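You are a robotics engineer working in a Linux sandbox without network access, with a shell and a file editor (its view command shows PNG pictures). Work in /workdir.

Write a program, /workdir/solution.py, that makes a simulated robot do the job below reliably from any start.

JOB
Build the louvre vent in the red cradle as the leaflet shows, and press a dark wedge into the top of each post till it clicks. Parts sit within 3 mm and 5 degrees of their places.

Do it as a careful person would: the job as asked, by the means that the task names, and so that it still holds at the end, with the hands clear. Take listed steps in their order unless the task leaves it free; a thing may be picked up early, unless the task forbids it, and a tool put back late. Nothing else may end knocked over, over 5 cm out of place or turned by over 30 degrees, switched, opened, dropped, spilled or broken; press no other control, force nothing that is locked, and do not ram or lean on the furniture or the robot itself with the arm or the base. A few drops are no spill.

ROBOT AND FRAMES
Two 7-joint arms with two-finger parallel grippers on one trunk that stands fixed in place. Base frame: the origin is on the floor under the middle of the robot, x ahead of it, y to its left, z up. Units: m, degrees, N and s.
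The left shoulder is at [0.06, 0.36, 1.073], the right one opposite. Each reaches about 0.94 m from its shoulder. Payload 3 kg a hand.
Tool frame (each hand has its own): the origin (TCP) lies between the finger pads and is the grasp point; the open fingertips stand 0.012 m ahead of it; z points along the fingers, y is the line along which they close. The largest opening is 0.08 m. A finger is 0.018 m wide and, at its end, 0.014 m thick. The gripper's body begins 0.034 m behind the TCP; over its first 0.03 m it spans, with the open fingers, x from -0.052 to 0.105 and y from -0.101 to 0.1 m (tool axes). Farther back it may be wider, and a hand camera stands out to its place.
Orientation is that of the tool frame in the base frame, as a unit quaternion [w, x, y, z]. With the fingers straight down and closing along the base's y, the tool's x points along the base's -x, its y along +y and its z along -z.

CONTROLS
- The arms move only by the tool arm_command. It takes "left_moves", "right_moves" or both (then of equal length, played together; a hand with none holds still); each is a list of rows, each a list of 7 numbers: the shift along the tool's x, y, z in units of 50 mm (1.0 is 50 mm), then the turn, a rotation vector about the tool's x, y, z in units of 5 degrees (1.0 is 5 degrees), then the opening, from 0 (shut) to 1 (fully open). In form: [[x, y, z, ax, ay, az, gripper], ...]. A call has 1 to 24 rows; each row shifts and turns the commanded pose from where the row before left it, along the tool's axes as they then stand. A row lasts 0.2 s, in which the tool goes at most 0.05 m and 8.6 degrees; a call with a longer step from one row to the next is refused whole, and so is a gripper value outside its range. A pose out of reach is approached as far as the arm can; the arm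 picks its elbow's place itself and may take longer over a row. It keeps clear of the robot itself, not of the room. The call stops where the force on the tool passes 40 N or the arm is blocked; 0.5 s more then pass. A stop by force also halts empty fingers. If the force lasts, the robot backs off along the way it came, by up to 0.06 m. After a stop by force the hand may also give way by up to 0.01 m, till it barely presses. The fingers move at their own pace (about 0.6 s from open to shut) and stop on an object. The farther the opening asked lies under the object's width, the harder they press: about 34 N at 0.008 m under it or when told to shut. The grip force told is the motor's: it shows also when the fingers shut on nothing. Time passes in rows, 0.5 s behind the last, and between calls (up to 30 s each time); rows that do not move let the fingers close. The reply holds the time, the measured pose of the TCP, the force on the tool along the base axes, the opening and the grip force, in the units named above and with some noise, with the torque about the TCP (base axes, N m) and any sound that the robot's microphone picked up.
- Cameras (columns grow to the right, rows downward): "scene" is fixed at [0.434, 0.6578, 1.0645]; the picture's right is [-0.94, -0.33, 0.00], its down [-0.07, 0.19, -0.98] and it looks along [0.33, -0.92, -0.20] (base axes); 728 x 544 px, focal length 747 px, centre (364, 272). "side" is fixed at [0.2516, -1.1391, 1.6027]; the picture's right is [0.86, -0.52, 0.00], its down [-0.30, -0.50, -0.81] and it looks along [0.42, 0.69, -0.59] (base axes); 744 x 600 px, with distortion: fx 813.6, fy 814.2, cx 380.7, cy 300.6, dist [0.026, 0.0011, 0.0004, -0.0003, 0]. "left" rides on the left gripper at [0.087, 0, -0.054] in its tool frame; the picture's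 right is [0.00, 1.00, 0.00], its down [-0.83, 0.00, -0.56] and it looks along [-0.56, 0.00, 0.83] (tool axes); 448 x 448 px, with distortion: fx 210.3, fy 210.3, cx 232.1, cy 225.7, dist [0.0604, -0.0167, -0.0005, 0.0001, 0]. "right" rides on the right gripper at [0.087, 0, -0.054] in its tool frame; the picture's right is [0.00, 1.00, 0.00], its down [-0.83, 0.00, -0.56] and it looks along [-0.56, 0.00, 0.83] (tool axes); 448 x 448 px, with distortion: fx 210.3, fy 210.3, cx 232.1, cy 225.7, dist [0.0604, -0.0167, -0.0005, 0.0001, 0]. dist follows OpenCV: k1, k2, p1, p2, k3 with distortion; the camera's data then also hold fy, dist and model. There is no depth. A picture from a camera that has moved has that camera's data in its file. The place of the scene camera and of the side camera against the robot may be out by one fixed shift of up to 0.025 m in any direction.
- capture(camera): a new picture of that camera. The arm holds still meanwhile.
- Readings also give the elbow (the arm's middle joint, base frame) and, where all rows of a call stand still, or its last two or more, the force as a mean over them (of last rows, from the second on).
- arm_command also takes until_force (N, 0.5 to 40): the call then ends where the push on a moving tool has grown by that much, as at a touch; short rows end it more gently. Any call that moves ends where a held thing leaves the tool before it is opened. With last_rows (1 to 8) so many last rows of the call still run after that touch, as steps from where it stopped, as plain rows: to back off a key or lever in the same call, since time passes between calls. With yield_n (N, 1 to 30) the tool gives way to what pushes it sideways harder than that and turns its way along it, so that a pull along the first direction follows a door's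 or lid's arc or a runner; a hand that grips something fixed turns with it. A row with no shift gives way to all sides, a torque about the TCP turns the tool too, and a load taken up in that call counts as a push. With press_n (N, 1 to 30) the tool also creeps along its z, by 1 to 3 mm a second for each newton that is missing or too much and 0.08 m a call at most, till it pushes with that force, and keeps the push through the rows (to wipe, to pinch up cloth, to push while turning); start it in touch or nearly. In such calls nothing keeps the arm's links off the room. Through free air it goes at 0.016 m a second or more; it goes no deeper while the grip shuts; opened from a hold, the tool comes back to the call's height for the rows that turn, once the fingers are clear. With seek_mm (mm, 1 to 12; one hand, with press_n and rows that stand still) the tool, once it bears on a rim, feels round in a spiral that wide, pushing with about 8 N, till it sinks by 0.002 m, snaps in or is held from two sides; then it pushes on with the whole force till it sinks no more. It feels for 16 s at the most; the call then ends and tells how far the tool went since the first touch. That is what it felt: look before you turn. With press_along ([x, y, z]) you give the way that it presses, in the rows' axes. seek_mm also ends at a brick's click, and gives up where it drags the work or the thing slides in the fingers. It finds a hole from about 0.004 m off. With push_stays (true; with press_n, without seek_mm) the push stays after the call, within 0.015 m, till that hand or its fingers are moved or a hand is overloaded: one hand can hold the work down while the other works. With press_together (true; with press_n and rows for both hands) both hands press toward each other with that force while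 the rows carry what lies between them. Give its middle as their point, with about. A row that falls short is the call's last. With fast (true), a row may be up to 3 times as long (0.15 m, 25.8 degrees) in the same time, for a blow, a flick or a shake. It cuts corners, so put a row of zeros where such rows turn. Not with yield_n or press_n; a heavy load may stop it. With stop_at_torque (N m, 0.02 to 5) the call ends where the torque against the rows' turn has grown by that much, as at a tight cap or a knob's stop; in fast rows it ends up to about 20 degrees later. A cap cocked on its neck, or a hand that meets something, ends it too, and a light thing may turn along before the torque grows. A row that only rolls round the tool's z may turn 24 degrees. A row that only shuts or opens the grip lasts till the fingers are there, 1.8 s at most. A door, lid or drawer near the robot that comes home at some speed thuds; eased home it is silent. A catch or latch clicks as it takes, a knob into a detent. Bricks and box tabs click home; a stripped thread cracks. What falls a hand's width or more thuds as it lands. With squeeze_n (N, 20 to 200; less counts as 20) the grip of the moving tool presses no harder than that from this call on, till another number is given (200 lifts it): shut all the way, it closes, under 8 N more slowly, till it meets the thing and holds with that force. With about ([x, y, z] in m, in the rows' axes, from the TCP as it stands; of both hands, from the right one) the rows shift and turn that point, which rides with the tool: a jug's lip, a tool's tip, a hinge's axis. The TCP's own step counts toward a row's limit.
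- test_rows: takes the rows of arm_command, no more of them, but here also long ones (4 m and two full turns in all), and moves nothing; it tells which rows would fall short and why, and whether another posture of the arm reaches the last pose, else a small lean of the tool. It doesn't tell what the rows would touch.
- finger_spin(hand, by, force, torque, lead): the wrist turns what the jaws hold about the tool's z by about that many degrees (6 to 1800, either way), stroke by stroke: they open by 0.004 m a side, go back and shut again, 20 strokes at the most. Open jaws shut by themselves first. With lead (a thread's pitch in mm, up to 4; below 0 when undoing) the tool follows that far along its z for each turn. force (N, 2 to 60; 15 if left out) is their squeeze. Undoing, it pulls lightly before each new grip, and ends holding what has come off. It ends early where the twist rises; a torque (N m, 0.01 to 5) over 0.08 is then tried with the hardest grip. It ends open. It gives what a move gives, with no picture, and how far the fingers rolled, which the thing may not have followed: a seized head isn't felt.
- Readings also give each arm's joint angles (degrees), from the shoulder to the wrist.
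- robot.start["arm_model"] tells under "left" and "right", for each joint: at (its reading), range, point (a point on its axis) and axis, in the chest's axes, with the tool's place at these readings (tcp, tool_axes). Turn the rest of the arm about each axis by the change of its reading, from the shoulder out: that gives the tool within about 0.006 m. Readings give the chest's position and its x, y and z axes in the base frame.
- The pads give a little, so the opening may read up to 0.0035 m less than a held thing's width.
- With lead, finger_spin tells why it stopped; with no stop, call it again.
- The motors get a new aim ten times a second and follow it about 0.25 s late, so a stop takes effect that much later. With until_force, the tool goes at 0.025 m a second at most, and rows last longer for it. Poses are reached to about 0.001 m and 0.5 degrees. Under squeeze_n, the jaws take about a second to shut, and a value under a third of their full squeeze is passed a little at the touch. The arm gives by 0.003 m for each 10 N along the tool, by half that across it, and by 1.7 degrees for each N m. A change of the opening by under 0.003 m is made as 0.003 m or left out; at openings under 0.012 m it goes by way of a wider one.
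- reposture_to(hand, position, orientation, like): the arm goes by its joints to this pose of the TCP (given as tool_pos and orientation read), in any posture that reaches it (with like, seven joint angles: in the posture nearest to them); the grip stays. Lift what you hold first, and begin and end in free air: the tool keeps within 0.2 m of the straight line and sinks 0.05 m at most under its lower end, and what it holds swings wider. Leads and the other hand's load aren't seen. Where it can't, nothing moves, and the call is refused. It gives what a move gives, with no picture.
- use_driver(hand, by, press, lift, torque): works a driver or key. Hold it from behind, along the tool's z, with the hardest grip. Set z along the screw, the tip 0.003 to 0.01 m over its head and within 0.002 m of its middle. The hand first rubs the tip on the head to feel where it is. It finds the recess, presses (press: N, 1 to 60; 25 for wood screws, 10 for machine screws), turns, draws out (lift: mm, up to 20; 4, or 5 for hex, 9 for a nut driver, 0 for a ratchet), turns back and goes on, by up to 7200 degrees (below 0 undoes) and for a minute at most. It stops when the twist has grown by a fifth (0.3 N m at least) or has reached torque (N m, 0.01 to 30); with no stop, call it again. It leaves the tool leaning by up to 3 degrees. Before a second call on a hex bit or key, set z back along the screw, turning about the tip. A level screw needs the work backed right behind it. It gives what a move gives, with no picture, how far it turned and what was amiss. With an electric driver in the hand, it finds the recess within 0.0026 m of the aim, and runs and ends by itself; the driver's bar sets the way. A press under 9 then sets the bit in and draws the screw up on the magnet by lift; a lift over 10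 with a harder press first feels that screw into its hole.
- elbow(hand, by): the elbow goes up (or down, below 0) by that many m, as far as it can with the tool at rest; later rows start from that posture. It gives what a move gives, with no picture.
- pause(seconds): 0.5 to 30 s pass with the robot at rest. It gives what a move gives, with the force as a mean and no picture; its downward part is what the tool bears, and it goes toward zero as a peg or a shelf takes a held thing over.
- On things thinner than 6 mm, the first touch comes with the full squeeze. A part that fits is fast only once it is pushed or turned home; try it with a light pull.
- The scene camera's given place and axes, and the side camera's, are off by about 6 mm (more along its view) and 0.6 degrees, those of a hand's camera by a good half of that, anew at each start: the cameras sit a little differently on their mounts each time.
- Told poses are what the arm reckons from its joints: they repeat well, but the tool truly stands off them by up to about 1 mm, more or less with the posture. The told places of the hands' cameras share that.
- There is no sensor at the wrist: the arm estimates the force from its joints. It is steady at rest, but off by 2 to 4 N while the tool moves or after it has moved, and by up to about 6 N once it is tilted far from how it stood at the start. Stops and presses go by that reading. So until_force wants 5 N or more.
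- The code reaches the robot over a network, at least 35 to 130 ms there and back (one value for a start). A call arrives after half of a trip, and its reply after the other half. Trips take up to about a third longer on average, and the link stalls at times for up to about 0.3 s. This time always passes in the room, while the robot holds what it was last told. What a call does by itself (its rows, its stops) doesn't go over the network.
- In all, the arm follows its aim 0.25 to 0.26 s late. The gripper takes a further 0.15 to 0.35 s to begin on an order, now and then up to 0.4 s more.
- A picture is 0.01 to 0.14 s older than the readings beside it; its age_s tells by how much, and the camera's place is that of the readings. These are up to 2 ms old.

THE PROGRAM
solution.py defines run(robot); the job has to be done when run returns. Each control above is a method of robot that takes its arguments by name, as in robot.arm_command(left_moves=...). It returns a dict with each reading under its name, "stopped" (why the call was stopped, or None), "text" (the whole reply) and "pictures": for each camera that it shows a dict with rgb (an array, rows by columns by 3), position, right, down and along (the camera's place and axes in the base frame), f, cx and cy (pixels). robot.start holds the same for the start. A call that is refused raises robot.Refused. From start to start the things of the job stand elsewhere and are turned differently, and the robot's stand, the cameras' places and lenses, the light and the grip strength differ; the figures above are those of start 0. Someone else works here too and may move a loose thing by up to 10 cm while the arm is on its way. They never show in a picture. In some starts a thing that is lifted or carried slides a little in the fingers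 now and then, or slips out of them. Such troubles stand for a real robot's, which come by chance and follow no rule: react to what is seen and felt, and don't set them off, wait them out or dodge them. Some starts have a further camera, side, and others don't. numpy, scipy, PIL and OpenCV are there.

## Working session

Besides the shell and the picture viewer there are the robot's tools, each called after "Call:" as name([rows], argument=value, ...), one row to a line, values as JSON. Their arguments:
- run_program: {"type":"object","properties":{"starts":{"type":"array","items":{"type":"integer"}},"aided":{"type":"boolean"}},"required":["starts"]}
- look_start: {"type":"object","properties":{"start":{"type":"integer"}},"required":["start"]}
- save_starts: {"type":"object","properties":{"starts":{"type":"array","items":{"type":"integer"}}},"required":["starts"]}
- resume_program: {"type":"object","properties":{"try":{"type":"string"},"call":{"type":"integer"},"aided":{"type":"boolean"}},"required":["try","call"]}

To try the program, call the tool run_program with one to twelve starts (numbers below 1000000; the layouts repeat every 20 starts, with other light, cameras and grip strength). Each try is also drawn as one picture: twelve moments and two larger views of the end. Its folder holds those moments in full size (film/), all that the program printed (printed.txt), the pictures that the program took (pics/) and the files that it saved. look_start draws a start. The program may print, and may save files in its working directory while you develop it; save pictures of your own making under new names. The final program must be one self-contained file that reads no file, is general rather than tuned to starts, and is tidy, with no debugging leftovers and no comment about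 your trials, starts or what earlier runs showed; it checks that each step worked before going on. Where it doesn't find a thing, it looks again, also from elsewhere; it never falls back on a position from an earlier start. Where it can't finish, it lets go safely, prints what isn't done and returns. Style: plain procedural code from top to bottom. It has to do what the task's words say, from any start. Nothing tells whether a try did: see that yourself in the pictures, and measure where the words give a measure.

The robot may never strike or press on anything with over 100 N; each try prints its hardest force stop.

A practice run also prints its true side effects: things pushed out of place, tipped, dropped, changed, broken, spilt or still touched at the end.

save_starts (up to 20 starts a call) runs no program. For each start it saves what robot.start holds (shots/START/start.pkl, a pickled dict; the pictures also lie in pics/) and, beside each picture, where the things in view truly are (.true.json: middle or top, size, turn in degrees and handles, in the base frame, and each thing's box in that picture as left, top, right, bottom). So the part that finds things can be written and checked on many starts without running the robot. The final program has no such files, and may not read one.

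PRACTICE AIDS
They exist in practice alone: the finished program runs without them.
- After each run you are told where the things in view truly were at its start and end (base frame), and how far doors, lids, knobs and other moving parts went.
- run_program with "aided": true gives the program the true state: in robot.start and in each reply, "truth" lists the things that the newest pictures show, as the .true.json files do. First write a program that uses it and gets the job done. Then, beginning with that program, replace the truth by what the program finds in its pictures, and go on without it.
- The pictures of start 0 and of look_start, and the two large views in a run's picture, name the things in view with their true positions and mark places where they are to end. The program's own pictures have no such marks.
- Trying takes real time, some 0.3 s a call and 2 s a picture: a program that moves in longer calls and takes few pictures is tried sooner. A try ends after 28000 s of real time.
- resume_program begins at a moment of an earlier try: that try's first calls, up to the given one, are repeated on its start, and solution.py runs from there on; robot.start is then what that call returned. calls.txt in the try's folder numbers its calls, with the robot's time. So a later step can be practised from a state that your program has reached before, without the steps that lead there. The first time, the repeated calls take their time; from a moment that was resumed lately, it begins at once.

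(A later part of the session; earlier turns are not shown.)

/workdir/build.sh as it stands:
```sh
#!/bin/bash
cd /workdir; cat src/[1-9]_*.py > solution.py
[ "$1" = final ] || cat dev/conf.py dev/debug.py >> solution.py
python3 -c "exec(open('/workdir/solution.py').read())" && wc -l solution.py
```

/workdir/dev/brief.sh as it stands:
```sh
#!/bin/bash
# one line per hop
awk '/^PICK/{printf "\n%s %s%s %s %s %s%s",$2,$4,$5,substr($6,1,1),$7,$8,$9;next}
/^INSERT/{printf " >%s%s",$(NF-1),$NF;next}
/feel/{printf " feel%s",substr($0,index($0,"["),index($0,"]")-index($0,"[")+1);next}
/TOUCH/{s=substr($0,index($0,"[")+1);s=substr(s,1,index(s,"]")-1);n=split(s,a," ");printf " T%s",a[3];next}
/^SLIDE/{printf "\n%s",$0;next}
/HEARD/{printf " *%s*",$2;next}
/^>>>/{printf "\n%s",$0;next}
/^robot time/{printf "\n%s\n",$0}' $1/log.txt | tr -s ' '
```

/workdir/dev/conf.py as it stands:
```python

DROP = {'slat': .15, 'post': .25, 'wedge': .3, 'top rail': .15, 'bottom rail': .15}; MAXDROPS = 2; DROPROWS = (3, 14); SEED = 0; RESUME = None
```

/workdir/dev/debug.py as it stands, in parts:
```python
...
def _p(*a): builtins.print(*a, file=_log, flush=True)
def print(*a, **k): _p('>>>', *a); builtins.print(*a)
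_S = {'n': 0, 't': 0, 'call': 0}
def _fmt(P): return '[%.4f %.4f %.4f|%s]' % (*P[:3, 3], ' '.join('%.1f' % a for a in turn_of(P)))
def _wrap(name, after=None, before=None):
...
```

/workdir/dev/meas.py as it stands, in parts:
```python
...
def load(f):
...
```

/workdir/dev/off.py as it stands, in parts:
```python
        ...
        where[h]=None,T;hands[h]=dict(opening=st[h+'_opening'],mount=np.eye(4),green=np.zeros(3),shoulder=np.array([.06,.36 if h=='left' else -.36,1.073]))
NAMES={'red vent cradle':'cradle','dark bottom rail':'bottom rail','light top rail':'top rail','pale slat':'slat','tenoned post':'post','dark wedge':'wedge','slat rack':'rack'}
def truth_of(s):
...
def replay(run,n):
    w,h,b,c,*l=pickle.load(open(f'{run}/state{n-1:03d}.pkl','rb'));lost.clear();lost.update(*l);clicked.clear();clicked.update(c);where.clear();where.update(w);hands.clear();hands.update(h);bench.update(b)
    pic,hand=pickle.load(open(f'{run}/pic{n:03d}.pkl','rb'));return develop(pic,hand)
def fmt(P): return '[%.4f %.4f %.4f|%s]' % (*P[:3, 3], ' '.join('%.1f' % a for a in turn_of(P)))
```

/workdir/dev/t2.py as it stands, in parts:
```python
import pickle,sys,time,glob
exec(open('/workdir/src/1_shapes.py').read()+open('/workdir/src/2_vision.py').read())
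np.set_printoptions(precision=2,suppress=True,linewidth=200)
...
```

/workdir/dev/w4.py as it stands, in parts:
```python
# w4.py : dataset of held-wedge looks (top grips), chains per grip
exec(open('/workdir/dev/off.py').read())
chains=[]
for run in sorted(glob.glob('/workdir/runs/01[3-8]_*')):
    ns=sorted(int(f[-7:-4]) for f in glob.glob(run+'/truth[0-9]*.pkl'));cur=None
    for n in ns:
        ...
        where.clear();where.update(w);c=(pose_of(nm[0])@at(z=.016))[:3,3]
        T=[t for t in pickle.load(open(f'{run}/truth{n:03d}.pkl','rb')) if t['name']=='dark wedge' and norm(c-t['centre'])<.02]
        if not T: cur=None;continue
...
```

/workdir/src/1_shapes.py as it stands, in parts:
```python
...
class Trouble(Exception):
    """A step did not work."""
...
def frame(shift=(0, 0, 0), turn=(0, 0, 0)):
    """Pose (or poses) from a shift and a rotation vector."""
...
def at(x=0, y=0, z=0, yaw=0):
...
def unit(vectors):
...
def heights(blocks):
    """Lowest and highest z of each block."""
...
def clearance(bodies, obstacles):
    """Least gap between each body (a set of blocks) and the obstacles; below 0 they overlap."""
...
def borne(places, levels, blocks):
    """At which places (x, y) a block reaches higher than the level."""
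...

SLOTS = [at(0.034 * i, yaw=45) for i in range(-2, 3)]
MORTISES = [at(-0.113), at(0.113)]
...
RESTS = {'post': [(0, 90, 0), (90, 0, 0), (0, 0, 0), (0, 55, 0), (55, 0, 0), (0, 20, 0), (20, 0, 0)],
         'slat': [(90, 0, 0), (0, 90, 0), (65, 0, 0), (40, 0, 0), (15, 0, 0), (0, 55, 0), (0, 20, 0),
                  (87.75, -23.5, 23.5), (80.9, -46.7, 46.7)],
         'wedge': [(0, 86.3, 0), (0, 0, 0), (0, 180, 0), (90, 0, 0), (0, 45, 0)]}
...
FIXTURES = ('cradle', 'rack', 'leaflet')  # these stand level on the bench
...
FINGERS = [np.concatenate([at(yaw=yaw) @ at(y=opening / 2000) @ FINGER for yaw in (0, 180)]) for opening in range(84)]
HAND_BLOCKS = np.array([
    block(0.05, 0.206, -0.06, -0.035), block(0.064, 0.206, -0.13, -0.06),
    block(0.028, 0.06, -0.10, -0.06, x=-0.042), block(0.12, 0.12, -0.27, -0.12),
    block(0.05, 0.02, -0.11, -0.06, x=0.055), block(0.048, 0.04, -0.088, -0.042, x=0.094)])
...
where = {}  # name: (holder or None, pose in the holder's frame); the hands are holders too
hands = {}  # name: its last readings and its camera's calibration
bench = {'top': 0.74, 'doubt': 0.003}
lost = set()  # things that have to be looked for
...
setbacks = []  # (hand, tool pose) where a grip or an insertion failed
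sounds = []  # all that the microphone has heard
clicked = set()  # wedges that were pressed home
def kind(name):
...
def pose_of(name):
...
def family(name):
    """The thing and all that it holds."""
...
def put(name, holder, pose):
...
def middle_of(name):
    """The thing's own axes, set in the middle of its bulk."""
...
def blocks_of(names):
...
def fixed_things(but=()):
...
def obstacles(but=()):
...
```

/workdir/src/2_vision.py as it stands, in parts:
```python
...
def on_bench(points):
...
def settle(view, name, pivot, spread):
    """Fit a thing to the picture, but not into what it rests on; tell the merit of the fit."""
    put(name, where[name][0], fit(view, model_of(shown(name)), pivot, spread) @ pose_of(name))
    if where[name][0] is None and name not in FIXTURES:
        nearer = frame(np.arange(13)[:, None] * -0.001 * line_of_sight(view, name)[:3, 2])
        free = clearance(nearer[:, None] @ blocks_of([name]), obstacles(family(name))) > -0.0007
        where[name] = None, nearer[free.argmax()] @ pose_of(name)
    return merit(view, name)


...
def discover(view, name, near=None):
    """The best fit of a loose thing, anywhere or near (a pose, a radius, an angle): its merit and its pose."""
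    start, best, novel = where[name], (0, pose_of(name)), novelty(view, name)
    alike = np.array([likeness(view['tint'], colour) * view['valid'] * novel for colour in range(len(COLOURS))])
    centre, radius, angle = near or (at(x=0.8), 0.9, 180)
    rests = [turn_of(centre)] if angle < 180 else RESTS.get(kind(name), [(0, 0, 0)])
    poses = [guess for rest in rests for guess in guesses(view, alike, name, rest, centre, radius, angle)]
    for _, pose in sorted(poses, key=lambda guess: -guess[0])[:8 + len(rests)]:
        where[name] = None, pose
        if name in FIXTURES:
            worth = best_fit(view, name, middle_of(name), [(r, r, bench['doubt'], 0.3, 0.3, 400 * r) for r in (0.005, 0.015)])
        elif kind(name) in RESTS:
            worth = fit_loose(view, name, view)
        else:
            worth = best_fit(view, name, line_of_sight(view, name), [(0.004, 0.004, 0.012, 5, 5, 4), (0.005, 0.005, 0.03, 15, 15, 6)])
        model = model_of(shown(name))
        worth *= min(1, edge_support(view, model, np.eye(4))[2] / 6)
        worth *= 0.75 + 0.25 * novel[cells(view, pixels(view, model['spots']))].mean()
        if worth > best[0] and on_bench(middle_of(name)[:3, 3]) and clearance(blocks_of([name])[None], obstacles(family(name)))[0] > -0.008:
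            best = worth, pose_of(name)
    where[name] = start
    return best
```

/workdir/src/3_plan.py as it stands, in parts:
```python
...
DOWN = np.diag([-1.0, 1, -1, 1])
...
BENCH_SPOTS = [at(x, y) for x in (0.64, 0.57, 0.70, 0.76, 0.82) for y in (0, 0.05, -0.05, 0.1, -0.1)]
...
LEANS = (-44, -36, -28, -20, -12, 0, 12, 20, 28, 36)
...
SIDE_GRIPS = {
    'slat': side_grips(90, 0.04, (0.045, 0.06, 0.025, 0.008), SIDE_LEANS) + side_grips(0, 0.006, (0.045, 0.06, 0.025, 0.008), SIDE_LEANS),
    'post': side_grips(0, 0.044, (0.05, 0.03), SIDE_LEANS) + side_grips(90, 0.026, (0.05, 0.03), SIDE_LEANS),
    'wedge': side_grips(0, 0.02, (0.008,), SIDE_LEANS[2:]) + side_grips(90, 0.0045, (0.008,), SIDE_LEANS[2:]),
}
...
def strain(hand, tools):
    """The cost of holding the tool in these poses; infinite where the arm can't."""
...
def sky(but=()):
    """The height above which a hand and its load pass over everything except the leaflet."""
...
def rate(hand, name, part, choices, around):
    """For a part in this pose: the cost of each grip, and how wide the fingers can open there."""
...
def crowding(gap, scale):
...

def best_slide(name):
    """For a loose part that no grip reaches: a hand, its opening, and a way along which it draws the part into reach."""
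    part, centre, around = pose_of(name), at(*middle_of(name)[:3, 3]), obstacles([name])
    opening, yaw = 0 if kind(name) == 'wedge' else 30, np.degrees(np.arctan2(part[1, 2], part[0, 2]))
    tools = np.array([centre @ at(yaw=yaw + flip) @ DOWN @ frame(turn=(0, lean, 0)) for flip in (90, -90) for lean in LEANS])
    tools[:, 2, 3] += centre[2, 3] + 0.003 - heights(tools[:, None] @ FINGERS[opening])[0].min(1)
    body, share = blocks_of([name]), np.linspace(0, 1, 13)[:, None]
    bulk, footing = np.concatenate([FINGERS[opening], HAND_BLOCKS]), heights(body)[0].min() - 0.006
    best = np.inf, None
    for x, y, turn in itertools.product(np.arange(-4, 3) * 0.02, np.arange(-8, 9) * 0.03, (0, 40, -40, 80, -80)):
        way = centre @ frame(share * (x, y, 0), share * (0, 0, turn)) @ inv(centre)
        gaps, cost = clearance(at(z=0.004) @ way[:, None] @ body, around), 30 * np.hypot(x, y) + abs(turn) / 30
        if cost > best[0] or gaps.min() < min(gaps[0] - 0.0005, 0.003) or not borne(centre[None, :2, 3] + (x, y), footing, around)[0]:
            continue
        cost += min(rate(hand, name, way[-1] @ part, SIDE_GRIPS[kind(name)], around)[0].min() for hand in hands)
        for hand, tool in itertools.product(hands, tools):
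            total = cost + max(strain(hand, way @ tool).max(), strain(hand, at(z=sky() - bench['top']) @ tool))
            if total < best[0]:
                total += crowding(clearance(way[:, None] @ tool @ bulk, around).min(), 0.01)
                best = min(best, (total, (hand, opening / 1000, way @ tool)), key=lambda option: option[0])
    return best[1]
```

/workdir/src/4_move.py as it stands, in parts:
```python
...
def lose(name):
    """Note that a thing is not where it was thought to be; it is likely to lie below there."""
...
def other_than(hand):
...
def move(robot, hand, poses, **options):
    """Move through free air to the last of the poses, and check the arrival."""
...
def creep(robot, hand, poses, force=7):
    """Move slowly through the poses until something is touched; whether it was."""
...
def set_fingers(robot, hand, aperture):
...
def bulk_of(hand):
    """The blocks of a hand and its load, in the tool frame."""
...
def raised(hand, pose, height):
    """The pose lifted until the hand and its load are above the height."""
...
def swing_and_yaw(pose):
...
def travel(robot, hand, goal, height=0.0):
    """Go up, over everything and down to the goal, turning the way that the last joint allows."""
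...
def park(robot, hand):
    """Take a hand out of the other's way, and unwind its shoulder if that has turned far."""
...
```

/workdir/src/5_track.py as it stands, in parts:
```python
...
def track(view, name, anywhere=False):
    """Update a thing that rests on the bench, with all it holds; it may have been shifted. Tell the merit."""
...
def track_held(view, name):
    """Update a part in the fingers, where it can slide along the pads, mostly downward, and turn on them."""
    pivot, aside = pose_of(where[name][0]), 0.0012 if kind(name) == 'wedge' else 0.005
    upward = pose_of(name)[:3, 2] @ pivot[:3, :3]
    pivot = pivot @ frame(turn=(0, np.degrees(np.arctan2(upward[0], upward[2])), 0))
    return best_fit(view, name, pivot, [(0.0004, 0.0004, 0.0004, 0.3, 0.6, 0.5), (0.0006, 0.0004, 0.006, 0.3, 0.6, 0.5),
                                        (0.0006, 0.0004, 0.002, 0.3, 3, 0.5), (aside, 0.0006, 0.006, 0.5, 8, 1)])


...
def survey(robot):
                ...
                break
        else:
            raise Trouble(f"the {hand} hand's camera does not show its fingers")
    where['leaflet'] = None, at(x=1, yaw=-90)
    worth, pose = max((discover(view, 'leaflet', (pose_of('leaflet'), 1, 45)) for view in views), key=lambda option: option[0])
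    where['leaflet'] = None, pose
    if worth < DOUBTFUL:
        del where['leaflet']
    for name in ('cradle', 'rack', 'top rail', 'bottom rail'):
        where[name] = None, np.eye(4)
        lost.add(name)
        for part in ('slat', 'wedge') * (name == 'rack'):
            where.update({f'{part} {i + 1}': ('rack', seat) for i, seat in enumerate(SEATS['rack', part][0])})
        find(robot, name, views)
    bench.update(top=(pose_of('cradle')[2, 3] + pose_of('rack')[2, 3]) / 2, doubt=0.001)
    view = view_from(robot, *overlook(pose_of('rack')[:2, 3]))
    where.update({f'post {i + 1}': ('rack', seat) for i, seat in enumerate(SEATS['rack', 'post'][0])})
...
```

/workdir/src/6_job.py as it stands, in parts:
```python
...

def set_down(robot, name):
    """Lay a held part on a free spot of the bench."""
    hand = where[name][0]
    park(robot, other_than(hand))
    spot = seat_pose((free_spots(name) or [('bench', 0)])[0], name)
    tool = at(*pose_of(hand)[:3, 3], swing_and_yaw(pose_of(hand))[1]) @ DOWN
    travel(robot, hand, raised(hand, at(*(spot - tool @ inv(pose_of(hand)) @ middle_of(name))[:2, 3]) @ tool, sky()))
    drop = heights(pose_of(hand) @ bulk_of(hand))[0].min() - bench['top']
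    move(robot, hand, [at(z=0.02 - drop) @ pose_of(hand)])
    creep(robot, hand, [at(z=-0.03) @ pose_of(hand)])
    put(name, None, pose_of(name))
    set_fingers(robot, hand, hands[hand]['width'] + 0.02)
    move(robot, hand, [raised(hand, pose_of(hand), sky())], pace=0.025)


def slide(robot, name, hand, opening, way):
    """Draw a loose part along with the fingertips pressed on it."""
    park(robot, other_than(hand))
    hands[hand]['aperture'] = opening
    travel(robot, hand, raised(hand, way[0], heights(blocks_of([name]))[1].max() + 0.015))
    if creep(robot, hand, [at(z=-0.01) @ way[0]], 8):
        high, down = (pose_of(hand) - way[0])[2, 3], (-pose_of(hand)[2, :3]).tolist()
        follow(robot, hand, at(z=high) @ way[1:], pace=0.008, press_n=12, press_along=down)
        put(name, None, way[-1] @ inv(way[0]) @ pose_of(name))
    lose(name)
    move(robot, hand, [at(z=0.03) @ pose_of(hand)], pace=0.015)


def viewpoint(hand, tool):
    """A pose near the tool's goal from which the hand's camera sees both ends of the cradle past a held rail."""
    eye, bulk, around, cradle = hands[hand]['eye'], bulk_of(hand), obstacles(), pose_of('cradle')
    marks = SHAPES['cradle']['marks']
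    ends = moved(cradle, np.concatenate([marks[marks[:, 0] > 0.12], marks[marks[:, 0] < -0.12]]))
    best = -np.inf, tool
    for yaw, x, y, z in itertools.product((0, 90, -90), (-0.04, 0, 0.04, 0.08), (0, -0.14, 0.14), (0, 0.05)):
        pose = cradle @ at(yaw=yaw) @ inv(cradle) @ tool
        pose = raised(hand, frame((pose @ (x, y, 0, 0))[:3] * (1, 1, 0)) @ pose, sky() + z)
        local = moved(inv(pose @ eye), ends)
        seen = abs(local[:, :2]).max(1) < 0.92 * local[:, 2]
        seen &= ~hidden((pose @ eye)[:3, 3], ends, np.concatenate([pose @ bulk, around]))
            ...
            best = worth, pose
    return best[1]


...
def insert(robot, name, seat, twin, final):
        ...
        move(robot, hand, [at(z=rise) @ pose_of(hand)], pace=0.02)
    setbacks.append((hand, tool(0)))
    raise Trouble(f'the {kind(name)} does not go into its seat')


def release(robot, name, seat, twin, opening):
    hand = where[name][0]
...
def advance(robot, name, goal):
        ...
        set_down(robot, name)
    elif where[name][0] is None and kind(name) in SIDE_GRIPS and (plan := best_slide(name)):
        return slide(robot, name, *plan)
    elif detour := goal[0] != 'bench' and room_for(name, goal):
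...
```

```bash
cd /workdir && grep -n "force on the\|passed\|40 N" runs/019_start57/log.txt | cut -c1-250; sed -n '/^PICK 200/,/^PICK 258/p' runs/019_start57/log.txt | grep -v "fit cradle\|fit rack\|look" | cut -c1-165 | sed -n '12,70p'
```

```text
401:    follow 227 left err [-19.2 -42.4  -6.2] [-0.2  0.6  0.5] F [-3.3 -0.6  2.5] o 0.0304 stopped in row 16 (left hand): the force on the tool passed its limit at 40 N (the readings are from after the stop); the commanded pose is now the me
     discover cradle right 0.92 [0.7541 -0.1198 0.7379|-0.1 0.0 -78.3]
     fit slat 4      0.69 (e0.71 c0.91 L438) d [-0.4  0.1 -0.5] mm [ 0.1  0.4 -0. ] deg
    follow 212 right err [ 0.4 -0.3 17. ] [-0.2  0.  -0.2] F [ 0.5  2.4 -2.6] o 0.04 TOUCH
    feel [  0.5   0.7 -13.6] F [ 1.1  2.2 -2.2] it sank and bears again, or is held from two sides; the comm
     fit slat 4      0.65 (e0.67 c0.88 L327) d [0.1 0.  0.4] mm [ 0.1  0.  -0. ] deg
    fingers right 0.062 -> 0.062 0.0 [ 1.2  2.1 -2.4]
     fit slat 4      0.82 (e0.85 c0.88 L272) d [-0.  -0.1  0.1] mm [ 0.7  0.  -0. ] deg
>>> no arm can bring the slat to its seat
FIND 219 slat 5
    travel 220 right [ 0.47 -0.45  1.08] q [7.0, -23.7, -18.1, 140.8, -7.7, 62.3, -5.9] est [  0.396  61.948 -12.406]
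    travel 221 left [0.74  0.063 0.957] q [23.3, 41.7, 0.5, 73.7, -0.5, 64.8, 23.8] est [ 0.66  64.819 23.721]
     discover slat 5 left 0.82 [0.8005 0.0634 0.7408|89.4 13.5 13.5]
     locate slat 5 0.82 None
    travel 223 left [0.74  0.141 0.956] q [14.7, 35.7, 4.0, 84.2, -2.3, 59.9, -5.9] est [ 0.632 59.807 -7.34 ]
     fit slat 5      0.78 (e0.81 c0.87 L251) d [-0.1  0.9 -0.1] mm [ 0.1  0.  -0.1] deg
     confirm 0.90 [0.8004 0.0639 0.7409|89.5 13.5 13.4]
SLIDE 224 slat 5 left [0.8166 0.0113 0.7581|-172.5 -26.0 -30.4] [0.8566 0.1013 0.7581|-172.5 -26.0 -30.4]
    travel 225 left [0.817 0.011 0.773] q [20.0, 75.2, 14.2, 46.3, -36.3, 48.5, -118.9] est [   0.708   45.589 -124.139]
    follow 226 left err [ 0.3 -0.2 12.2] [ 0.1 -0.1 -0.3] F [ 0.  -1.7 -1.3] o 0.0304 TOUCH
    follow 227 left err [-19.2 -42.4  -6.2] [-0.2  0.6  0.5] F [-3.3 -0.6  2.5] o 0.0304 stopped in row 16 (left hand): the force on the tool passed its limit at 40 
FIND 228 slat 5
    travel 229 left [0.74  0.154 0.956] q [17.8, 35.0, -1.2, 85.0, 0.8, 60.0, 16.8] est [ 0.629 60.08  17.3  ]
     discover slat 5 left 0.83 [0.7968 0.0646 0.7409|89.3 14.4 14.3]
     locate slat 5 0.83 None
    travel 231 left [0.74  0.012 0.956] q [26.7, 47.1, 0.8, 64.6, -0.8, 68.5, 27.2] est [ 0.681 68.421 26.905]
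     fit slat 5      0.83 (e0.87 c0.86 L219) d [ 0.5 -0.5 -0.1] mm [0.1 0.  0.2] deg
     confirm 0.93 [0.7971 0.0640 0.7408|89.5 14.6 14.4]
PICK 232 t=534 post 2 left w44 lean 0 x0 z94 [0.6849 0.1183 0.7503|-0.1 0.4 -93.3]
    travel 233 left [0.685 0.118 0.908] q [7.0, 32.8, 16.3, 98.3, -11.5, 50.4, -65.3] est [  0.584  49.719 -72.262]
     discover rack left 0.92 [0.7311 0.2058 0.7386|0.1 -0.1 -93.6]
     fit post 2      0.85 (e0.87 c0.99 L456) d [0.1 0.  0.1] mm [-0.2  0.2 -0. ] deg
    follow 236 left err [-0.4  0.1 -1.2] [-0.1 -0.1 -0. ] F [-1.7 -0.5  1.1] o 0.0656 
    fingers left 0 -> 0.0436 32.7 [-1.7 -0.4  1.2]
INSERT 238 t=547 post 2 ('bench', 4)
    travel 239 left [ 0.64 -0.1   0.99] q [34.2, 40.0, 6.1, 71.8, -4.3, 68.4, 40.7] est [ 0.665 68.389 38.66 ]
     fit post 2      0.72 (e0.73 c0.97 L562) d [ 0.6 -1.   2.7] mm [-0.1  1.2  0.2] deg
    follow 241 left err [ 0.4 -1.6  1.6] [-0.4 -0.2  0.2] F [ 0.1 -2.  -1.9] o 0.0436 
     fit post 2      0.73 (e0.74 c0.67 L641) d [ 0.5  0.8 -2.2] mm [ 0.  -0.3 -0. ] deg
    follow 243 left err [0.1 1.  2.8] [ 0.3 -0.3 -0.3] F [ 0.9 -2.   0.1] o 0.0436 TOUCH
     fit post 2      0.77 (e0.78 c0.76 L633) d [-0.  -0.1  1.2] mm [-0.2 -0.4  0.1] deg
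    fingers left 0.066 -> 0.0656 0.0 [ 0.9 -2.1 -0.1]
     fit post 2      0.74 (e0.75 c0.90 L579) d [1.9 0.8 0.6] mm [ 0.1  0.1 -0.5] deg
PICK 247 t=558 slat 5 left w40 lean 120 x0 z-1 [0.7971 0.0640 0.7408|89.5 14.6 14.4]
    travel 248 left [0.797 0.065 0.911] q [18.0, 47.5, 0.7, 76.4, 35.1, 43.3, 103.6] est [  0.653  43.406 104.151]
     fit slat 5      0.90 (e0.94 c0.87 L252) d [ 1.9 -0.8  1.1] mm [-0.  -0.  -0.3] deg
     discover slat 5 left 0.93 [0.7990 0.0632 0.7434|89.7 16.3 12.4]
     fit slat 5      0.94 (e0.96 c0.99 L543) d [-0.5  0.1 -0.2] mm [-0.  -0.   0.2] deg
    follow 253 left err [0.9 0.1 6.8] [ 0.2 -0.   0.3] F [-1.   0.4  1.9] o 0.0516 TOUCH
    fingers left 0 -> 0.0388 31.8 [-0.6  0.6  1.1]
    follow 257 left err [-1.2  1.4 -0.8] [-0.1 -0.2 -0.5] F [-0.8 -1.8  1.1] o 0.0388 
    travel 257 left [0.626 0.013 1.055] q [-22.9, 39.4, 43.2, 117.7, 114.1, 83.9, 16.7] est [  0.496 101.818  27.103]
     fit slat 5      0.67 (e0.68 c0.99 L592) d [ 0.1 -0.5 -0.3] mm [ 0.  -0.2  0.2] deg
PICK 258 t=577 slat 5 right w40 lean 0 x0 z104 [0.6292 0.0017 1.0548|0.0 -0.1 14.8]
```

```bash
cd /workdir && python3 - <<'EOF'
s=open('src/3_plan.py').read()
s=s[:s.index('\n\ndef best_slide')]+'''

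def best_push(name):
    """For a loose part that no grip reaches: a hand, and the way along which its shut fingers push the part into reach."""
    part, body, middle, around = pose_of(name), blocks_of([name]), middle_of(name)[:2, 3], obstacles([name])
    floor, yaw = heights(body)[0].min(), np.degrees(np.arctan2(part[1, 2], part[0, 2]))
    tools = np.array([at(*middle, 0, yaw + turn) @ DOWN @ frame(turn=(0, lean, 0)) for turn in range(0, 360, 90) for lean in LEANS])
    tools[:, 2, 3] = floor + 0.003 - heights(tools[:, None] @ FINGERS[0])[0].min(1)
    bulk, best = np.concatenate([FINGERS[0], HAND_BLOCKS]), (np.inf, None)
    for heading in np.add.outer(range(0, 360, 90), (0, 15, -15)).flat:
        steps = frame(np.arange(48)[:, None] * 0.005 * at(yaw=yaw + heading)[:3, 0])
        gaps = clearance(at(z=0.004) @ steps[:, None] @ body, around)
        free = np.cumprod((gaps > min(gaps[0] - 0.0005, 0.002)) & borne(middle + steps[:, :2, 3], floor - 0.006, around))
        cost, count = min((min(rate(hand, name, steps[i] @ part, SIDE_GRIPS[kind(name)], around)[0].min() for hand in hands)
                           + 0.15 * i, i) for i in range(0, max(1, free.sum()), 3))
        for hand, tool in itertools.product(hands, tools if count and cost < best[0] else ()):
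            behind = np.argmax(clearance(inv(steps[:, None]) @ tool @ FINGERS[0], body) > 0.003)
            way = steps[:count + 2] @ inv(steps[behind]) @ tool
            total = cost + max(strain(hand, way).max(), strain(hand, at(z=sky() - floor) @ way[0]))
            if total < best[0]:
                total += crowding(clearance(way[:, None] @ bulk, around).min(), 0.01)
                best = min(best, (total, (hand, way[0], way[-1])), key=lambda option: option[0])
    return best[1]
'''
s=s.replace("a hand, and the way along which its shut fingers push the part into reach.","a hand, and the poses between which its shut fingers push it into reach.")
open('src/3_plan.py','w').write(s)

s=open('src/6_job.py').read()
a=s.index('def set_down');b=s.index('def viewpoint')
s=s[:a]+'''def set_down(robot, name):
    """Lay a held part on the bench where there is room; it has to be looked for afterwards."""
    hand = where[name][0]
    tool, bulk = at(yaw=swing_and_yaw(pose_of(hand))[1]) @ DOWN, bulk_of(hand)
    middle = tool @ inv(pose_of(hand)) @ middle_of(name)
    tools = BENCH_SPOTS @ at(*-middle[:2, 3], bench['top'] - heights(tool @ bulk)[0].min()) @ tool
    room = np.minimum(clearance(tools[:, None] @ bulk, blocks_of(fixed_things())), 0.04)
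    goal = tools[np.argmax(room - np.isinf(strain(hand, tools)))]
    park(robot, other_than(hand))
    travel(robot, hand, at(z=0.02) @ goal)
    creep(robot, hand, [at(z=-0.01) @ goal])
    lose(name)
    set_fingers(robot, hand, hands[hand]['width'] + 0.02)
    move(robot, hand, [raised(hand, pose_of(hand), sky())], pace=0.025)


def push(robot, name, hand, first, last):
    """Push a loose part along, with the fingertips just above what it lies on."""
    park(robot, other_than(hand))
    hands[hand]['aperture'] = 0
    travel(robot, hand, raised(hand, first, heights(blocks_of([name]))[1].max() + 0.015))
    touched = creep(robot, hand, [at(z=-0.006) @ first])
    level = at(z=(pose_of(hand) - first)[2, 3] + 0.0015 if touched else 0)
    creep(robot, hand, [level @ first, level @ last], 10)
    put(name, None, at(*(pose_of(hand) - first)[:2, 3]) @ pose_of(name))
    lose(name)
    move(robot, hand, [at(*0.005 * unit((first - last)[:2, 3]), 0.03) @ pose_of(hand)], pace=0.015)


'''+s[b:]
s=s.replace('''(plan := best_slide(name)):
        return slide(robot, name, *plan)''','''(plan := best_push(name)):
        return push(robot, name, *plan)''')
s=s.replace('''    setbacks.append((hand, tool(0)))
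    raise Trouble(f'the {kind(name)} does not go''','''    setbacks.append((hand, tool(0)))
    misfits.append(name)
    if misfits.count(name) % 2 == 0:
        set_down(robot, name)
    raise Trouble(f'the {kind(name)} does not go''')
open('src/6_job.py','w').write(s)

s=open('src/1_shapes.py').read()
s=s.replace("sounds = []  #","misfits = []  # the part of each insertion that failed\nsounds = []  #")
open('src/1_shapes.py','w').write(s)

s=open('src/2_vision.py').read()
s=s.replace("if where[name][0] is None and name not in FIXTURES:\n        nearer","if where[name][0] is None and kind(name) in RESTS:\n        nearer")
s=s.replace("Fit a thing to the picture, but not into what it rests on;","Fit a thing to the picture, but not a small part into what it rests on;")
s=s.replace("""    for _, pose in sorted(poses, key=lambda guess: -guess[0])[:8 + len(rests)]:
        where[name] = None, pose
""","""    poses = [pose for _, pose in sorted(poses, key=lambda guess: -guess[0])[:8 + len(rests)]]
    while poses:
        where[name] = None, poses.pop(0)
""")
s=s.replace("""        if worth > best[0] and on_bench(middle_of(name)[:3, 3]) and clearance(blocks_of([name])[None], obstacles(family(name)))[0] > -0.008:
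            best = worth, pose_of(name)
""","""        gap = clearance(blocks_of([name])[None], obstacles([*family(name), 'leaflet']))[0]
        if worth > best[0] and on_bench(middle_of(name)[:3, 3]) and gap > -0.008:
            if 'rail' in name and worth > max(best[0] + 0.05, 0.4):
                poses += [pose_of(name) @ at(x) for x in (-PITCH, PITCH)]
            best = worth, pose_of(name)
""")
open('src/2_vision.py','w').write(s)
s=open('src/1_shapes.py').read()
s=s.replace("SLOTS = [at(0.034 * i, yaw=45) for i in range(-2, 3)]","PITCH = 0.034\nSLOTS = [at(PITCH * i, yaw=45) for i in range(-2, 3)]",1)
open('src/1_shapes.py','w').write(s)

s=open('src/5_track.py').read()
s=s.replace("""    pivot, aside = pose_of(where[name][0]), 0.0012 if kind(name) == 'wedge' else 0.005
""","""    pivot, aside = pose_of(where[name][0]), 0.0012 if kind(name) == 'wedge' else 0.005
    twist = 6 if kind(name) == 'slat' else 0.5
""").replace("(0.0006, 0.0004, 0.002, 0.3, 3, 0.5)","(0.0006, 0.0004, 0.002, 0.3, 3, twist)")
open('src/5_track.py','w').write(s)

s=open('dev/debug.py').read()
import re
s=re.sub(r"_wrap\('slide'.*\n","_wrap('push', None, lambda robot, name, hand, a, b: _p('SLIDE', _S['call'], name, hand, _fmt(a), _fmt(b)))\n",s)
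open('dev/debug.py','w').write(s)
EOF
grep -n "RACK_SLOTS =\|^SLOTS\|^PITCH" src/1_shapes.py
sed -i 's/best_slide/best_push/g' dev/mc2.py
cat > dev/s1.py <<'EOF'
exec(open('/workdir/dev/off.py').read())
for run,n in (('017_start49',168),('019_start57',224)):
    replay('/workdir/runs/'+run,n)
    for k in where:
        if kind(k)=='slat' and where[k][0] is None: name=k
    print(run,name,fmt(middle_of(name)),lost);lost.clear()
    t=time.time();r=best_push(name);print(time.time()-t, r and (r[0],fmt(r[1]),fmt(r[2])))
v=replay('/workdir/runs/019_start57',29);s=where['bottom rail'];print(track(v,'bottom rail',True),fmt(pose_of('bottom rail')))
for n in (162,164,169,184):
    v=replay('/workdir/runs/019_start21',n);a=pose_of('slat 1');print(n,track_held(v,'slat 1'),fmt(inv(a)@pose_of('slat 1')))
EOF
python3 dev/s1.py
```

```text
158:PITCH = 0.034
159:SLOTS = [at(PITCH * i, yaw=45) for i in range(-2, 3)]
161:RACK_SLOTS = [at(0.044 * i, 0.04, yaw=45) for i in range(-2, 3)]
017_start49 slat 5 [0.8237 -0.0784 0.7407|89.9 5.4 5.4] {'slat 5'}
0.2752039432525635 ('right', '[0.8327 -0.1528 0.7542|-178.0 -10.8 -18.7]', '[0.8194 -0.0436 0.7542|-178.0 -10.8 -18.7]')
019_start57 slat 5 [0.8168 0.0108 0.7406|89.4 13.5 13.5] {'slat 5'}
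0.3105437755584717 None
0.8929062436144068 [0.7707 -0.2489 0.7687|-0.7 0.7 178.9]
162 0.8331674008895996 [0.0001 -0.0030 0.0006|-1.5 -0.2 9.8]
164 0.5851718224430825 [-0.0000 0.0001 0.0000|0.1 -0.0 0.0]
169 0.7741014736649646 [0.0000 -0.0007 0.0000|-0.3 -0.0 -0.0]
184 0.6977152306193192 [0.0002 -0.0003 0.0000|-0.1 -0.1 0.0]
```

```bash
cd /workdir && cat > dev/w6.py <<'EOF'
exec(open('/workdir/dev/off.py').read())
R=[]
for run in sorted(glob.glob('/workdir/runs/01[79]_*')):
    for n in sorted(int(f[-7:-4]) for f in glob.glob(run+'/truth[0-9]*.pkl')):
        w=pickle.load(open(f'{run}/state{n-1:03d}.pkl','rb'))[0];hand=pickle.load(open(f'{run}/pic{n:03d}.pkl','rb'))[1]
        nm=[k for k in w if kind(k)=='slat' and w[k][0]==hand]
        if not nm: continue
        v=replay(run,n);nm=nm[0];c=middle_of(nm)[:3,3]
        T=[t for t in pickle.load(open(f'{run}/truth{n:03d}.pkl','rb')) if t['name']=='pale slat' and norm(c-t['centre'])<.015 and min(t['tilt'],180-t['tilt'])<15]
        if not T: continue
        def e(): P=pose_of(nm);return (np.degrees(np.arctan2(P[1,0],P[0,0]))-T[0]['yaw']+90)%180-90
        a=e();track_held(v,nm);R.append((a,e()))
        if max(abs(a),abs(e()))>3: print(run[-11:],n,'%.0f -> %.0f'%R[-1])
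print(len(R),np.sqrt(np.mean(np.square(R),0)))
EOF
(timeout 560 python3 dev/mc2.py slat 10 10 11 12 13 14 15 16 17 18 19 > /tmp/mB.txt 2>&1;timeout 260 python3 dev/mc2.py slat 10 0 1 2 3 4 5 6 7 8 9 > /tmp/mA.txt 2>&1 ) & timeout 560 python3 dev/w6.py | tr '\n' ';'; wait; grep -h "FAIL" /tmp/mA.txt /tmp/mB.txt
```

```text
019_start21 162 -11 -> -3;019_start21 164 -11 -> -11;019_start21 167 -11 -> -3;019_start21 169 -11 -> -11;019_start21 172 -11 -> -11;019_start21 174 -12 -> -12;019_start21 177 -11 -> -11;019_start21 184 -19 -> -19;019_start21 186 -19 -> -19;019_start21 189 -22 -> -13;019_start21 191 -22 -> -22;360 [2.66 2.37];1 edge bench FAIL [ 0.81 -0.22] in rack [0.29 0.1 ] cradle [-0.05 -0.1 ] dir 141
2 edge bench FAIL [ 0.8  -0.12] in rack [0.28 0.09] cradle [ 0.03 -0.11] dir 135
2 edge bench FAIL [ 0.79 -0.13] in rack [0.3  0.07] cradle [ 0.02 -0.09] dir 128
3 flat bench FAIL [ 0.8  -0.07] in rack [0.2  0.03] cradle [-0.04  0.08] dir 152
3 flat bench FAIL [ 0.78 -0.03] in rack [0.15 0.01] cradle [-0.07  0.12] dir 8
3 flat bench FAIL [ 0.74 -0.03] in rack [ 0.15 -0.03] cradle [-0.11  0.1 ] dir 167
5 lean bench FAIL [ 0.85 -0.25] in rack [0.42 0.12] cradle [-0.01  0.07] dir 123
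7 flat bench FAIL [ 0.7  -0.07] in rack [ 0.22 -0.02] cradle [ 0.02 -0.11] dir 20
7 flat bench FAIL [0.85 0.07] in rack [0.09 0.13] cradle [-0.16 -0.2 ] dir 46
9 flat bench FAIL [ 0.84 -0.13] in rack [0.35 0.12] cradle [0.06 0.12] dir 93
{'flat rack': {'grip': 16, 'room': 6}, 'edge bench': {'grip': 26, 'FAIL': 3, 'slide': 1, 'room': 2}, 'flat bench': {'grip': 17, 'FAIL': 6, 'slide': 3}, 'edge rack': {'grip': 17, 'room': 1}, 'lean bench': {'FAIL': 1, 'grip': 1}}
12 flat bench FAIL [ 0.79 -0.32] in rack [0.39 0.07] cradle [-0.06 -0.09] dir 58
15 flat bench FAIL [ 0.84 -0.04] in rack [0.27 0.05] cradle [-0.02  0.11] dir 138
15 edge bench FAIL [0.81 0.04] in rack [0.19 0.03] cradle [-0.11  0.12] dir 56
16 flat bench FAIL [ 0.71 -0.13] in rack [0.21 0.  ] cradle [-0.01  0.1 ] dir 51
17 edge bench FAIL [ 0.86 -0.18] in rack [0.38 0.15] cradle [-0.08 -0.09] dir 116
17 edge bench FAIL [ 0.86 -0.21] in rack [0.41 0.15] cradle [-0.11 -0.09] dir 81
18 flat bench FAIL [0.9  0.26] in rack [-0.13  0.13] cradle [-0.28  0.32] dir 66
18 edge bench FAIL [0.86 0.1 ] in rack [0.03 0.09] cradle [-0.19  0.19] dir 100
19 flat bench FAIL [0.86 0.14] in rack [-0.03  0.13] cradle [0.38 0.05] dir 64
{'flat rack': {'grip': 18, 'slideroom': 2}, 'edge bench': {'grip': 25, 'slide': 3, 'FAIL': 4, 'room': 1}, 'flat bench': {'grip': 17, 'slide': 4, 'FAIL': 5}, 'edge rack': {'grip': 13, 'slideroom': 1, 'room': 1}, 'lean bench': {'grip': 5, 'room': 1}}
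```

```bash
cd /workdir && python3 - <<'EOF'
s=open('src/3_plan.py').read()
s=s.replace("for heading in np.add.outer(range(0, 360, 90), (0, 15, -15)).flat:","for heading in range(0, 360, 15):")
s=s.replace("""        for hand, tool in itertools.product(hands, tools if count""","""        cost += 20 * np.sin(np.radians(2 * heading)) ** 2
        for hand, tool in itertools.product(hands, tools if count""")
s=s.replace("np.arange(48)[:, None] * 0.005","np.arange(56)[:, None] * 0.005")
open('src/3_plan.py','w').write(s)
EOF
(timeout 560 python3 dev/mc2.py slat 10 10 11 12 13 14 15 16 17 18 19 > /tmp/mB.txt 2>&1 &) ;timeout 560 python3 dev/mc2.py slat 10 0 1 2 3 4 5 6 7 8 9 > /tmp/mA.txt 2>&1; sleep 20; grep -h "FAIL" /tmp/mA.txt /tmp/mB.txt
```

```text
1 edge bench FAIL [ 0.81 -0.22] in rack [0.29 0.1 ] cradle [-0.05 -0.1 ] dir 141
2 edge bench FAIL [ 0.79 -0.13] in rack [0.3  0.07] cradle [ 0.02 -0.09] dir 128
3 flat bench FAIL [ 0.8  -0.07] in rack [0.2  0.03] cradle [-0.04  0.08] dir 152
3 flat bench FAIL [ 0.78 -0.03] in rack [0.15 0.01] cradle [-0.07  0.12] dir 8
3 flat bench FAIL [ 0.74 -0.03] in rack [ 0.15 -0.03] cradle [-0.11  0.1 ] dir 167
5 lean bench FAIL [ 0.85 -0.25] in rack [0.42 0.12] cradle [-0.01  0.07] dir 123
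7 flat bench FAIL [ 0.7  -0.07] in rack [ 0.22 -0.02] cradle [ 0.02 -0.11] dir 20
7 flat bench FAIL [0.85 0.07] in rack [0.09 0.13] cradle [-0.16 -0.2 ] dir 46
9 flat bench FAIL [ 0.84 -0.13] in rack [0.35 0.12] cradle [0.06 0.12] dir 93
{'flat rack': {'grip': 16, 'room': 5, 'slideroom': 1}, 'edge bench': {'grip': 26, 'FAIL': 2, 'slide': 2, 'room': 2}, 'flat bench': {'grip': 17, 'FAIL': 6, 'slide': 3}, 'edge rack': {'grip': 17, 'room': 1}, 'lean bench': {'FAIL': 1, 'grip': 1}}
12 flat bench FAIL [ 0.79 -0.32] in rack [0.39 0.07] cradle [-0.06 -0.09] dir 58
15 flat bench FAIL [ 0.84 -0.04] in rack [0.27 0.05] cradle [-0.02  0.11] dir 138
15 edge bench FAIL [0.81 0.04] in rack [0.19 0.03] cradle [-0.11  0.12] dir 56
17 edge bench FAIL [ 0.86 -0.18] in rack [0.38 0.15] cradle [-0.08 -0.09] dir 116
17 edge bench FAIL [ 0.86 -0.21] in rack [0.41 0.15] cradle [-0.11 -0.09] dir 81
18 flat bench FAIL [0.9  0.26] in rack [-0.13  0.13] cradle [-0.28  0.32] dir 66
18 edge bench FAIL [0.86 0.1 ] in rack [0.03 0.09] cradle [-0.19  0.19] dir 100
19 flat bench FAIL [0.86 0.14] in rack [-0.03  0.13] cradle [0.38 0.05] dir 64
{'flat rack': {'grip': 18, 'slideroom': 2}, 'edge bench': {'grip': 25, 'slide': 3, 'FAIL': 4, 'room': 1}, 'flat bench': {'grip': 17, 'slide': 5, 'FAIL': 4}, 'edge rack': {'grip': 13, 'slideroom': 1, 'room': 1}, 'lean bench': {'grip': 5, 'slideroom': 1}}
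```

```bash
cd /workdir && echo "
DROP = {}; MAXDROPS = 4; DROPROWS = (3, 8); SEED = 0; RESUME = '/workdir/runs/017_start49/state158.pkl'" > dev/conf.py; ./build.sh
```

```text
1637 solution.py
```

Call:
resume_program(try="017_start49", call=158, aided=true)

```text
start 49: the program ran to its end; ended at 629 s after 144 calls; force stops 0; side effects: none; picture: runs/020_start49/film.png
truly, at the start (base frame, m): red vent cradle middle [0.717, -0.081, 0.755], turned -85.0 degrees; dark bottom rail middle [0.76, -0.319, 0.76], turned 16.0 degrees; light top rail middle [0.727, -0.464, 0.759], turned -20.0 degrees; pale slat middle [0.774, 0.311, 0.804], turned -47.0 degrees; pale slat middle [0.772, 0.267, 0.804], turned -47.0 degrees; pale slat middle [0.771, 0.223, 0.804], turned -47.0 degrees; pale slat middle [0.769, 0.179, 0.804], turned -47.0 degrees; pale slat middle [0.767, 0.135, 0.804], turned -47.0 degrees; tenoned post middle [0.694, 0.316, 0.812], turned -92.0 degrees; tenoned post middle [0.687, 0.136, 0.812], turned -92.0 degrees; dark wedge middle [0.692, 0.251, 0.773], turned -92.0 degrees; dark wedge middle [0.69, 0.201, 0.773], turned -92.0 degrees; vent rail board middle [0.724, -0.413, 0.744], turned -87.0 degrees; slat rack middle [0.731, 0.224, 0.754], turned -92.0 degrees; orange work shirt middle [0.723, 0.58, 0.751], its own corners (two of the hem, then the upper outer ends) [[0.88, 0.626, 0.748], [0.88, 0.534, 0.75], [0.778, 0.48, 0.75], [0.778, 0.681, 0.75]], the middle of its top edge [0.906, 0.58, 0.742], 29% lying open
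truly, at the end (base frame, m): red vent cradle middle [0.717, -0.081, 0.755], turned -85.0 degrees; dark bottom rail middle [0.717, -0.081, 0.773], turned 95.0 degrees; light top rail middle [0.717, -0.081, 0.876], turned 95.0 degrees; pale slat middle [0.724, -0.149, 0.825], turned -39.0 degrees; pale slat middle [0.717, -0.081, 0.825], turned 141.0 degrees; pale slat middle [0.714, -0.047, 0.825], turned -40.0 degrees; pale slat middle [0.72, -0.115, 0.825], turned -39.0 degrees; pale slat middle [0.711, -0.013, 0.825], turned 140.0 degrees; tenoned post middle [0.706, 0.032, 0.829], turned -85.0 degrees; tenoned post middle [0.728, -0.193, 0.829], turned -85.0 degrees; dark wedge middle [0.706, 0.032, 0.892], turned -85.0 degrees; dark wedge middle [0.728, -0.193, 0.892], turned -84.0 degrees; vent rail board middle [0.724, -0.413, 0.744], turned -87.0 degrees; orange work shirt middle [0.723, 0.58, 0.751], its own corners (two of the hem, then the upper outer ends) [[0.88, 0.626, 0.748], [0.88, 0.534, 0.75], [0.778, 0.48, 0.75], [0.778, 0.681, 0.75]], the middle of its top edge [0.906, 0.58, 0.742], 29% lying open
truly, parts that move: brown spares carton back bottom flap turns from 90 (shut) to 0 (open) degrees: 0 at the start, 0 to 0 on the way, 0 at the end
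The vent is built.
```

```bash
cd /workdir && dev/brief.sh runs/020_start49 | head -8; grep -n "SLIDE" -A20 runs/020_start49/log.txt | cut -c1-170 | head -30
```

```text
SLIDE 0 slat 5 right [0.8325 -0.1529 0.7546|-178.0 -10.6 -18.7] [0.8194 -0.0437 0.7546|-178.0 -10.6 -18.7] T5.1
14 slat5 l w40 lean-105 T5.1
25 slat5 r w40 lean0 >rail',4) T16.5 feel[ 0.9 0.5 -14. ]
44 post2 r w44 lean-12 >rail',0) T18.7 feel[ 0.5 0.2 -14.4]
61 post1 l w44 lean0 >rail',1) T4.9
77 toprail r w44 lean0 >rail',0) T4.
95 wedge2 l w20 lean0 >rail',0)
1:SLIDE 0 slat 5 right [0.8325 -0.1529 0.7546|-178.0 -10.6 -18.7] [0.8194 -0.0437 0.7546|-178.0 -10.6 -18.7]
2-    follow 1 left err [-2.5 -0.7 -2.8] [-0.3 -0.1  0.1] F [ 1.   0.2 -0.4] o 0.0621 
3-    travel 1 left [0.47 0.45 1.08] q [48.8, -40.7, -53.5, 139.6, -33.4, 70.8, 15.3] est [  0.391  61.302 -12.556]
4-    travel 4 right [ 0.833 -0.153  0.773] q [14.2, 64.4, 1.6, 64.5, -4.8, 39.3, -168.8] est [   0.681   39.383 -169.789]
5-    follow 5 right err [0.7 0.5 5.1] [-0.   0.2  0.1] F [-0.2  0.3 -1. ] o 0.0 TOUCH
6-    follow 7 right err [-0.4 -1.5 -0.1] [-0.   0.2  0.1] F [-0.2  0.  -0.4] o 0.0 
7-FIND 8 slat 5
8-    follow 10 right err [-2.9  1.  -3. ] [ 0.2 -0.3 -0.2] F [ 0.2 -0.3 -1. ] o 0.0 
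9-    travel 10 right [ 0.47 -0.45  1.08] q [9.6, -24.9, -20.5, 141.9, -9.3, 61.5, -4.5] est [  0.389  60.991 -12.36 ]
10-    travel 11 left [0.74  0.084 0.956] q [16.7, 40.1, 7.7, 76.6, -5.7, 63.8, 25.3] est [ 0.653 63.668 22.517]
11-   look 12 left t=368 faint 18
12-     fit cradle      0.93 (e0.94 c0.71 L2936) d [ 1.  -0.   0.3] mm [ 0.2  0.1 -0.1] deg
13-     fit rack        0.85 (e0.85 c0.92 L1947) d [-0.7  0.9  0.5] mm [-0.   0.1  0.2] deg
14-     discover slat 5 left 0.89 [0.8198 -0.0312 0.7410|7.8 -121.2 -125.1]
15-     locate slat 5 0.89 None
16-    travel 13 left [0.74  0.153 0.957] q [8.0, 35.7, 11.3, 84.9, -7.3, 60.0, -4.5] est [ 0.63  59.888 -8.656]
17-   look 14 left t=375 faint 17
18-     fit cradle      0.88 (e0.88 c0.67 L2109) d [1.2 0.6 0.1] mm [0.2 0.  0.1] deg
19-     fit rack        0.87 (e0.87 c0.88 L2045) d [0.6 0.3 0.5] mm [-0.  0. -0.] deg
20-     fit slat 5      0.83 (e0.86 c0.89 L257) d [0.4 0.3 0. ] mm [-0.2 -0.  -0.1] deg
21-     confirm 0.94 [0.8200 -0.0310 0.7408|7.9 -121.5 -124.9]
```

```bash
cd /workdir && ./build.sh final && awk 'length>120{print FILENAME":"FNR": "length}' src/*.py | wc -l; awk 'length>120{print FILENAME":"FNR": "$0}' src/*.py; python3 -m pyflakes solution.py 2>&1 | head; python3 - <<'EOF'
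import re,ast
s=open('/workdir/solution.py').read();t=ast.parse(s)
names=[n.name for n in t.body if isinstance(n,(ast.FunctionDef,ast.ClassDef))]+[x.id for n in t.body if isinstance(n,ast.Assign) for tg in n.targets for x in ast.walk(tg) if isinstance(x,ast.Name)]
print([n for n in names if len(re.findall(r'\b'+n+r'\b',s))<2])
EOF
```

```text
1534 solution.py
30
src/1_shapes.py:144:     return {'marks': marks, 'runs': runs, 'blocks': np.array(blocks), 'spots': np.array(spots), 'tints': np.array(tints)}
src/1_shapes.py:173:         cage(0.31, 0.12, 0, 0.02) + ring(0.308, 0.084, 0.03) + ring(0.308, 0.084, 0.02)[1::2] + ring(0.272, 0.045, 0.02),
src/1_shapes.py:220: END_OVER_END = {part: frame((0, 0, length), (0, 180, 0)) for part, length in (('slat', 0.11), ('post', 0.114), ('wedge', 0.032))}
src/2_vision.py:163:         rise = norm((profile[:, 2:] - profile[:, :-2]) / grey ** (GAMMA - 1) / (grey + 40), axis=2) * 273 / view['faint']
src/2_vision.py:253:         best, poses = poses[good], (poses[good, None] @ frame(nudge * (1, 1, 0), nudge * (0, 0, 60 / size))).reshape(-1, 4, 4)
src/2_vision.py:254:     return [(worth * 0.9 ** i, pose @ pose_of(name)) for i, (worth, pose) in enumerate(zip(score[good], best)) if worth > 0]
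src/2_vision.py:321:             worth = best_fit(view, name, middle_of(name), [(r, r, bench['doubt'], 0.3, 0.3, 400 * r) for r in (0.005, 0.015)])
src/2_vision.py:325:             worth = best_fit(view, name, line_of_sight(view, name), [(0.004, 0.004, 0.012, 5, 5, 4), (0.005, 0.005, 0.03, 15, 15, 6)])
src/3_plan.py:21:     return [(at(z=z, yaw=yaw + flip) @ DOWN @ frame(turn=(0, lean, 0)) @ at(z=-0.013 - 0.009 * abs(np.tan(np.radians(lean - 90)))),
src/3_plan.py:44:     'slat': side_grips(90, 0.04, (0.045, 0.06, 0.025, 0.008), SIDE_LEANS) + side_grips(0, 0.006, (0.045, 0.06, 0.025, 0.008), SIDE_LEANS),
src/3_plan.py:120:     holders = [holder for holder in where if (kind(holder), kind(name)) in SEATS and root_of(holder) in ('rack', 'cradle')]
src/3_plan.py:138:     """The seats open to a part, the cost from each on to the goal, and that of the way through each by hand and grip."""
src/3_plan.py:141:     costs = np.array([[np.min([rate(hand, name, seat_pose(seat, name) @ twin, choices, around)[0] for twin in SYMMETRY], 0)
src/3_plan.py:177:             cost = rate(hand, name, pose_of(name) @ end, sides, around)[0] + [offering(hand, grip[0])[0] for grip in sides]
src/3_plan.py:178:             options += zip(cost + 8 + min(onward[:, 1 - h].min(), PRECARIOUS + onward.min()), itertools.repeat(hand), sides, itertools.repeat(end))
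src/3_plan.py:185:     """For a part as it is held: the cost of its cheapest way, and the seat, twin pose and opening that it leads through."""
src/3_plan.py:190:         cost, opening = rate(hand, name, seat_pose(seat, name) @ twin, [(inv(held), hands[hand]['width'], 0)], obstacles())
src/3_plan.py:196:     """For a loose part that no grip reaches: a hand, and the poses between which its shut fingers push it into reach."""
src/3_plan.py:199:     tools = np.array([at(*middle, 0, yaw + turn) @ DOWN @ frame(turn=(0, lean, 0)) for turn in range(0, 360, 90) for lean in LEANS])
src/3_plan.py:205:         free = np.cumprod((gaps > min(gaps[0] - 0.0005, 0.002)) & borne(middle + steps[:, :2, 3], floor - 0.006, around))
src/3_plan.py:206:         cost, count = min((min(rate(hand, name, steps[i] @ part, SIDE_GRIPS[kind(name)], around)[0].min() for hand in hands)
src/4_move.py:145:         note(robot.reposture_to(hand=hand, position=pose[:3, 3].tolist(), orientation=[w, x, y, z], like=hands[hand]['home']))
src/5_track.py:17:         worth = best_fit(view, name, middle_of(name), [(0.003, 0.003, 0.001, 0.3, 0.3, 1), (0.012, 0.012, 0.001, 0.3, 0.3, 5)])
src/5_track.py:39:         return best_fit(view, name, pose_of(name), [(0.0003, 0.0003, 0.001, 0.7, 0.7, 0.7), (0.001, 0.001, 0.005, 3, 3, 2)])
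src/5_track.py:42:     return best_fit(view, name, pose_of(name), [(0.0006, 0.0005, 0.0005, 0.3, 0.2, 0.2), (0.002, 0.002, 0.004, 3, 2, 1)])
src/5_track.py:67:         shares.append(edge_support(view, dict(model, marks=model['marks'][ends], runs=model['runs'][ends]), np.eye(4))[0])
src/5_track.py:154:         worth, where[name], view = max(((*locate(view, name, near), view) for view in views), key=lambda option: option[0])
src/5_track.py:177:     worth, pose = max((discover(view, 'leaflet', (pose_of('leaflet'), 1, 45)) for view in views), key=lambda option: option[0])
src/6_job.py:120:     """Try a wedge on its slot at place after place, since feeling round would turn it in the fingers; whether it went in."""
src/6_job.py:272:     options = [min((best_grip(name, goal)[0] - 30 * (where[name][0] is None), name, goal) for name in parts) for goal in goals]
python3.13: No module named pyflakes
[]
```

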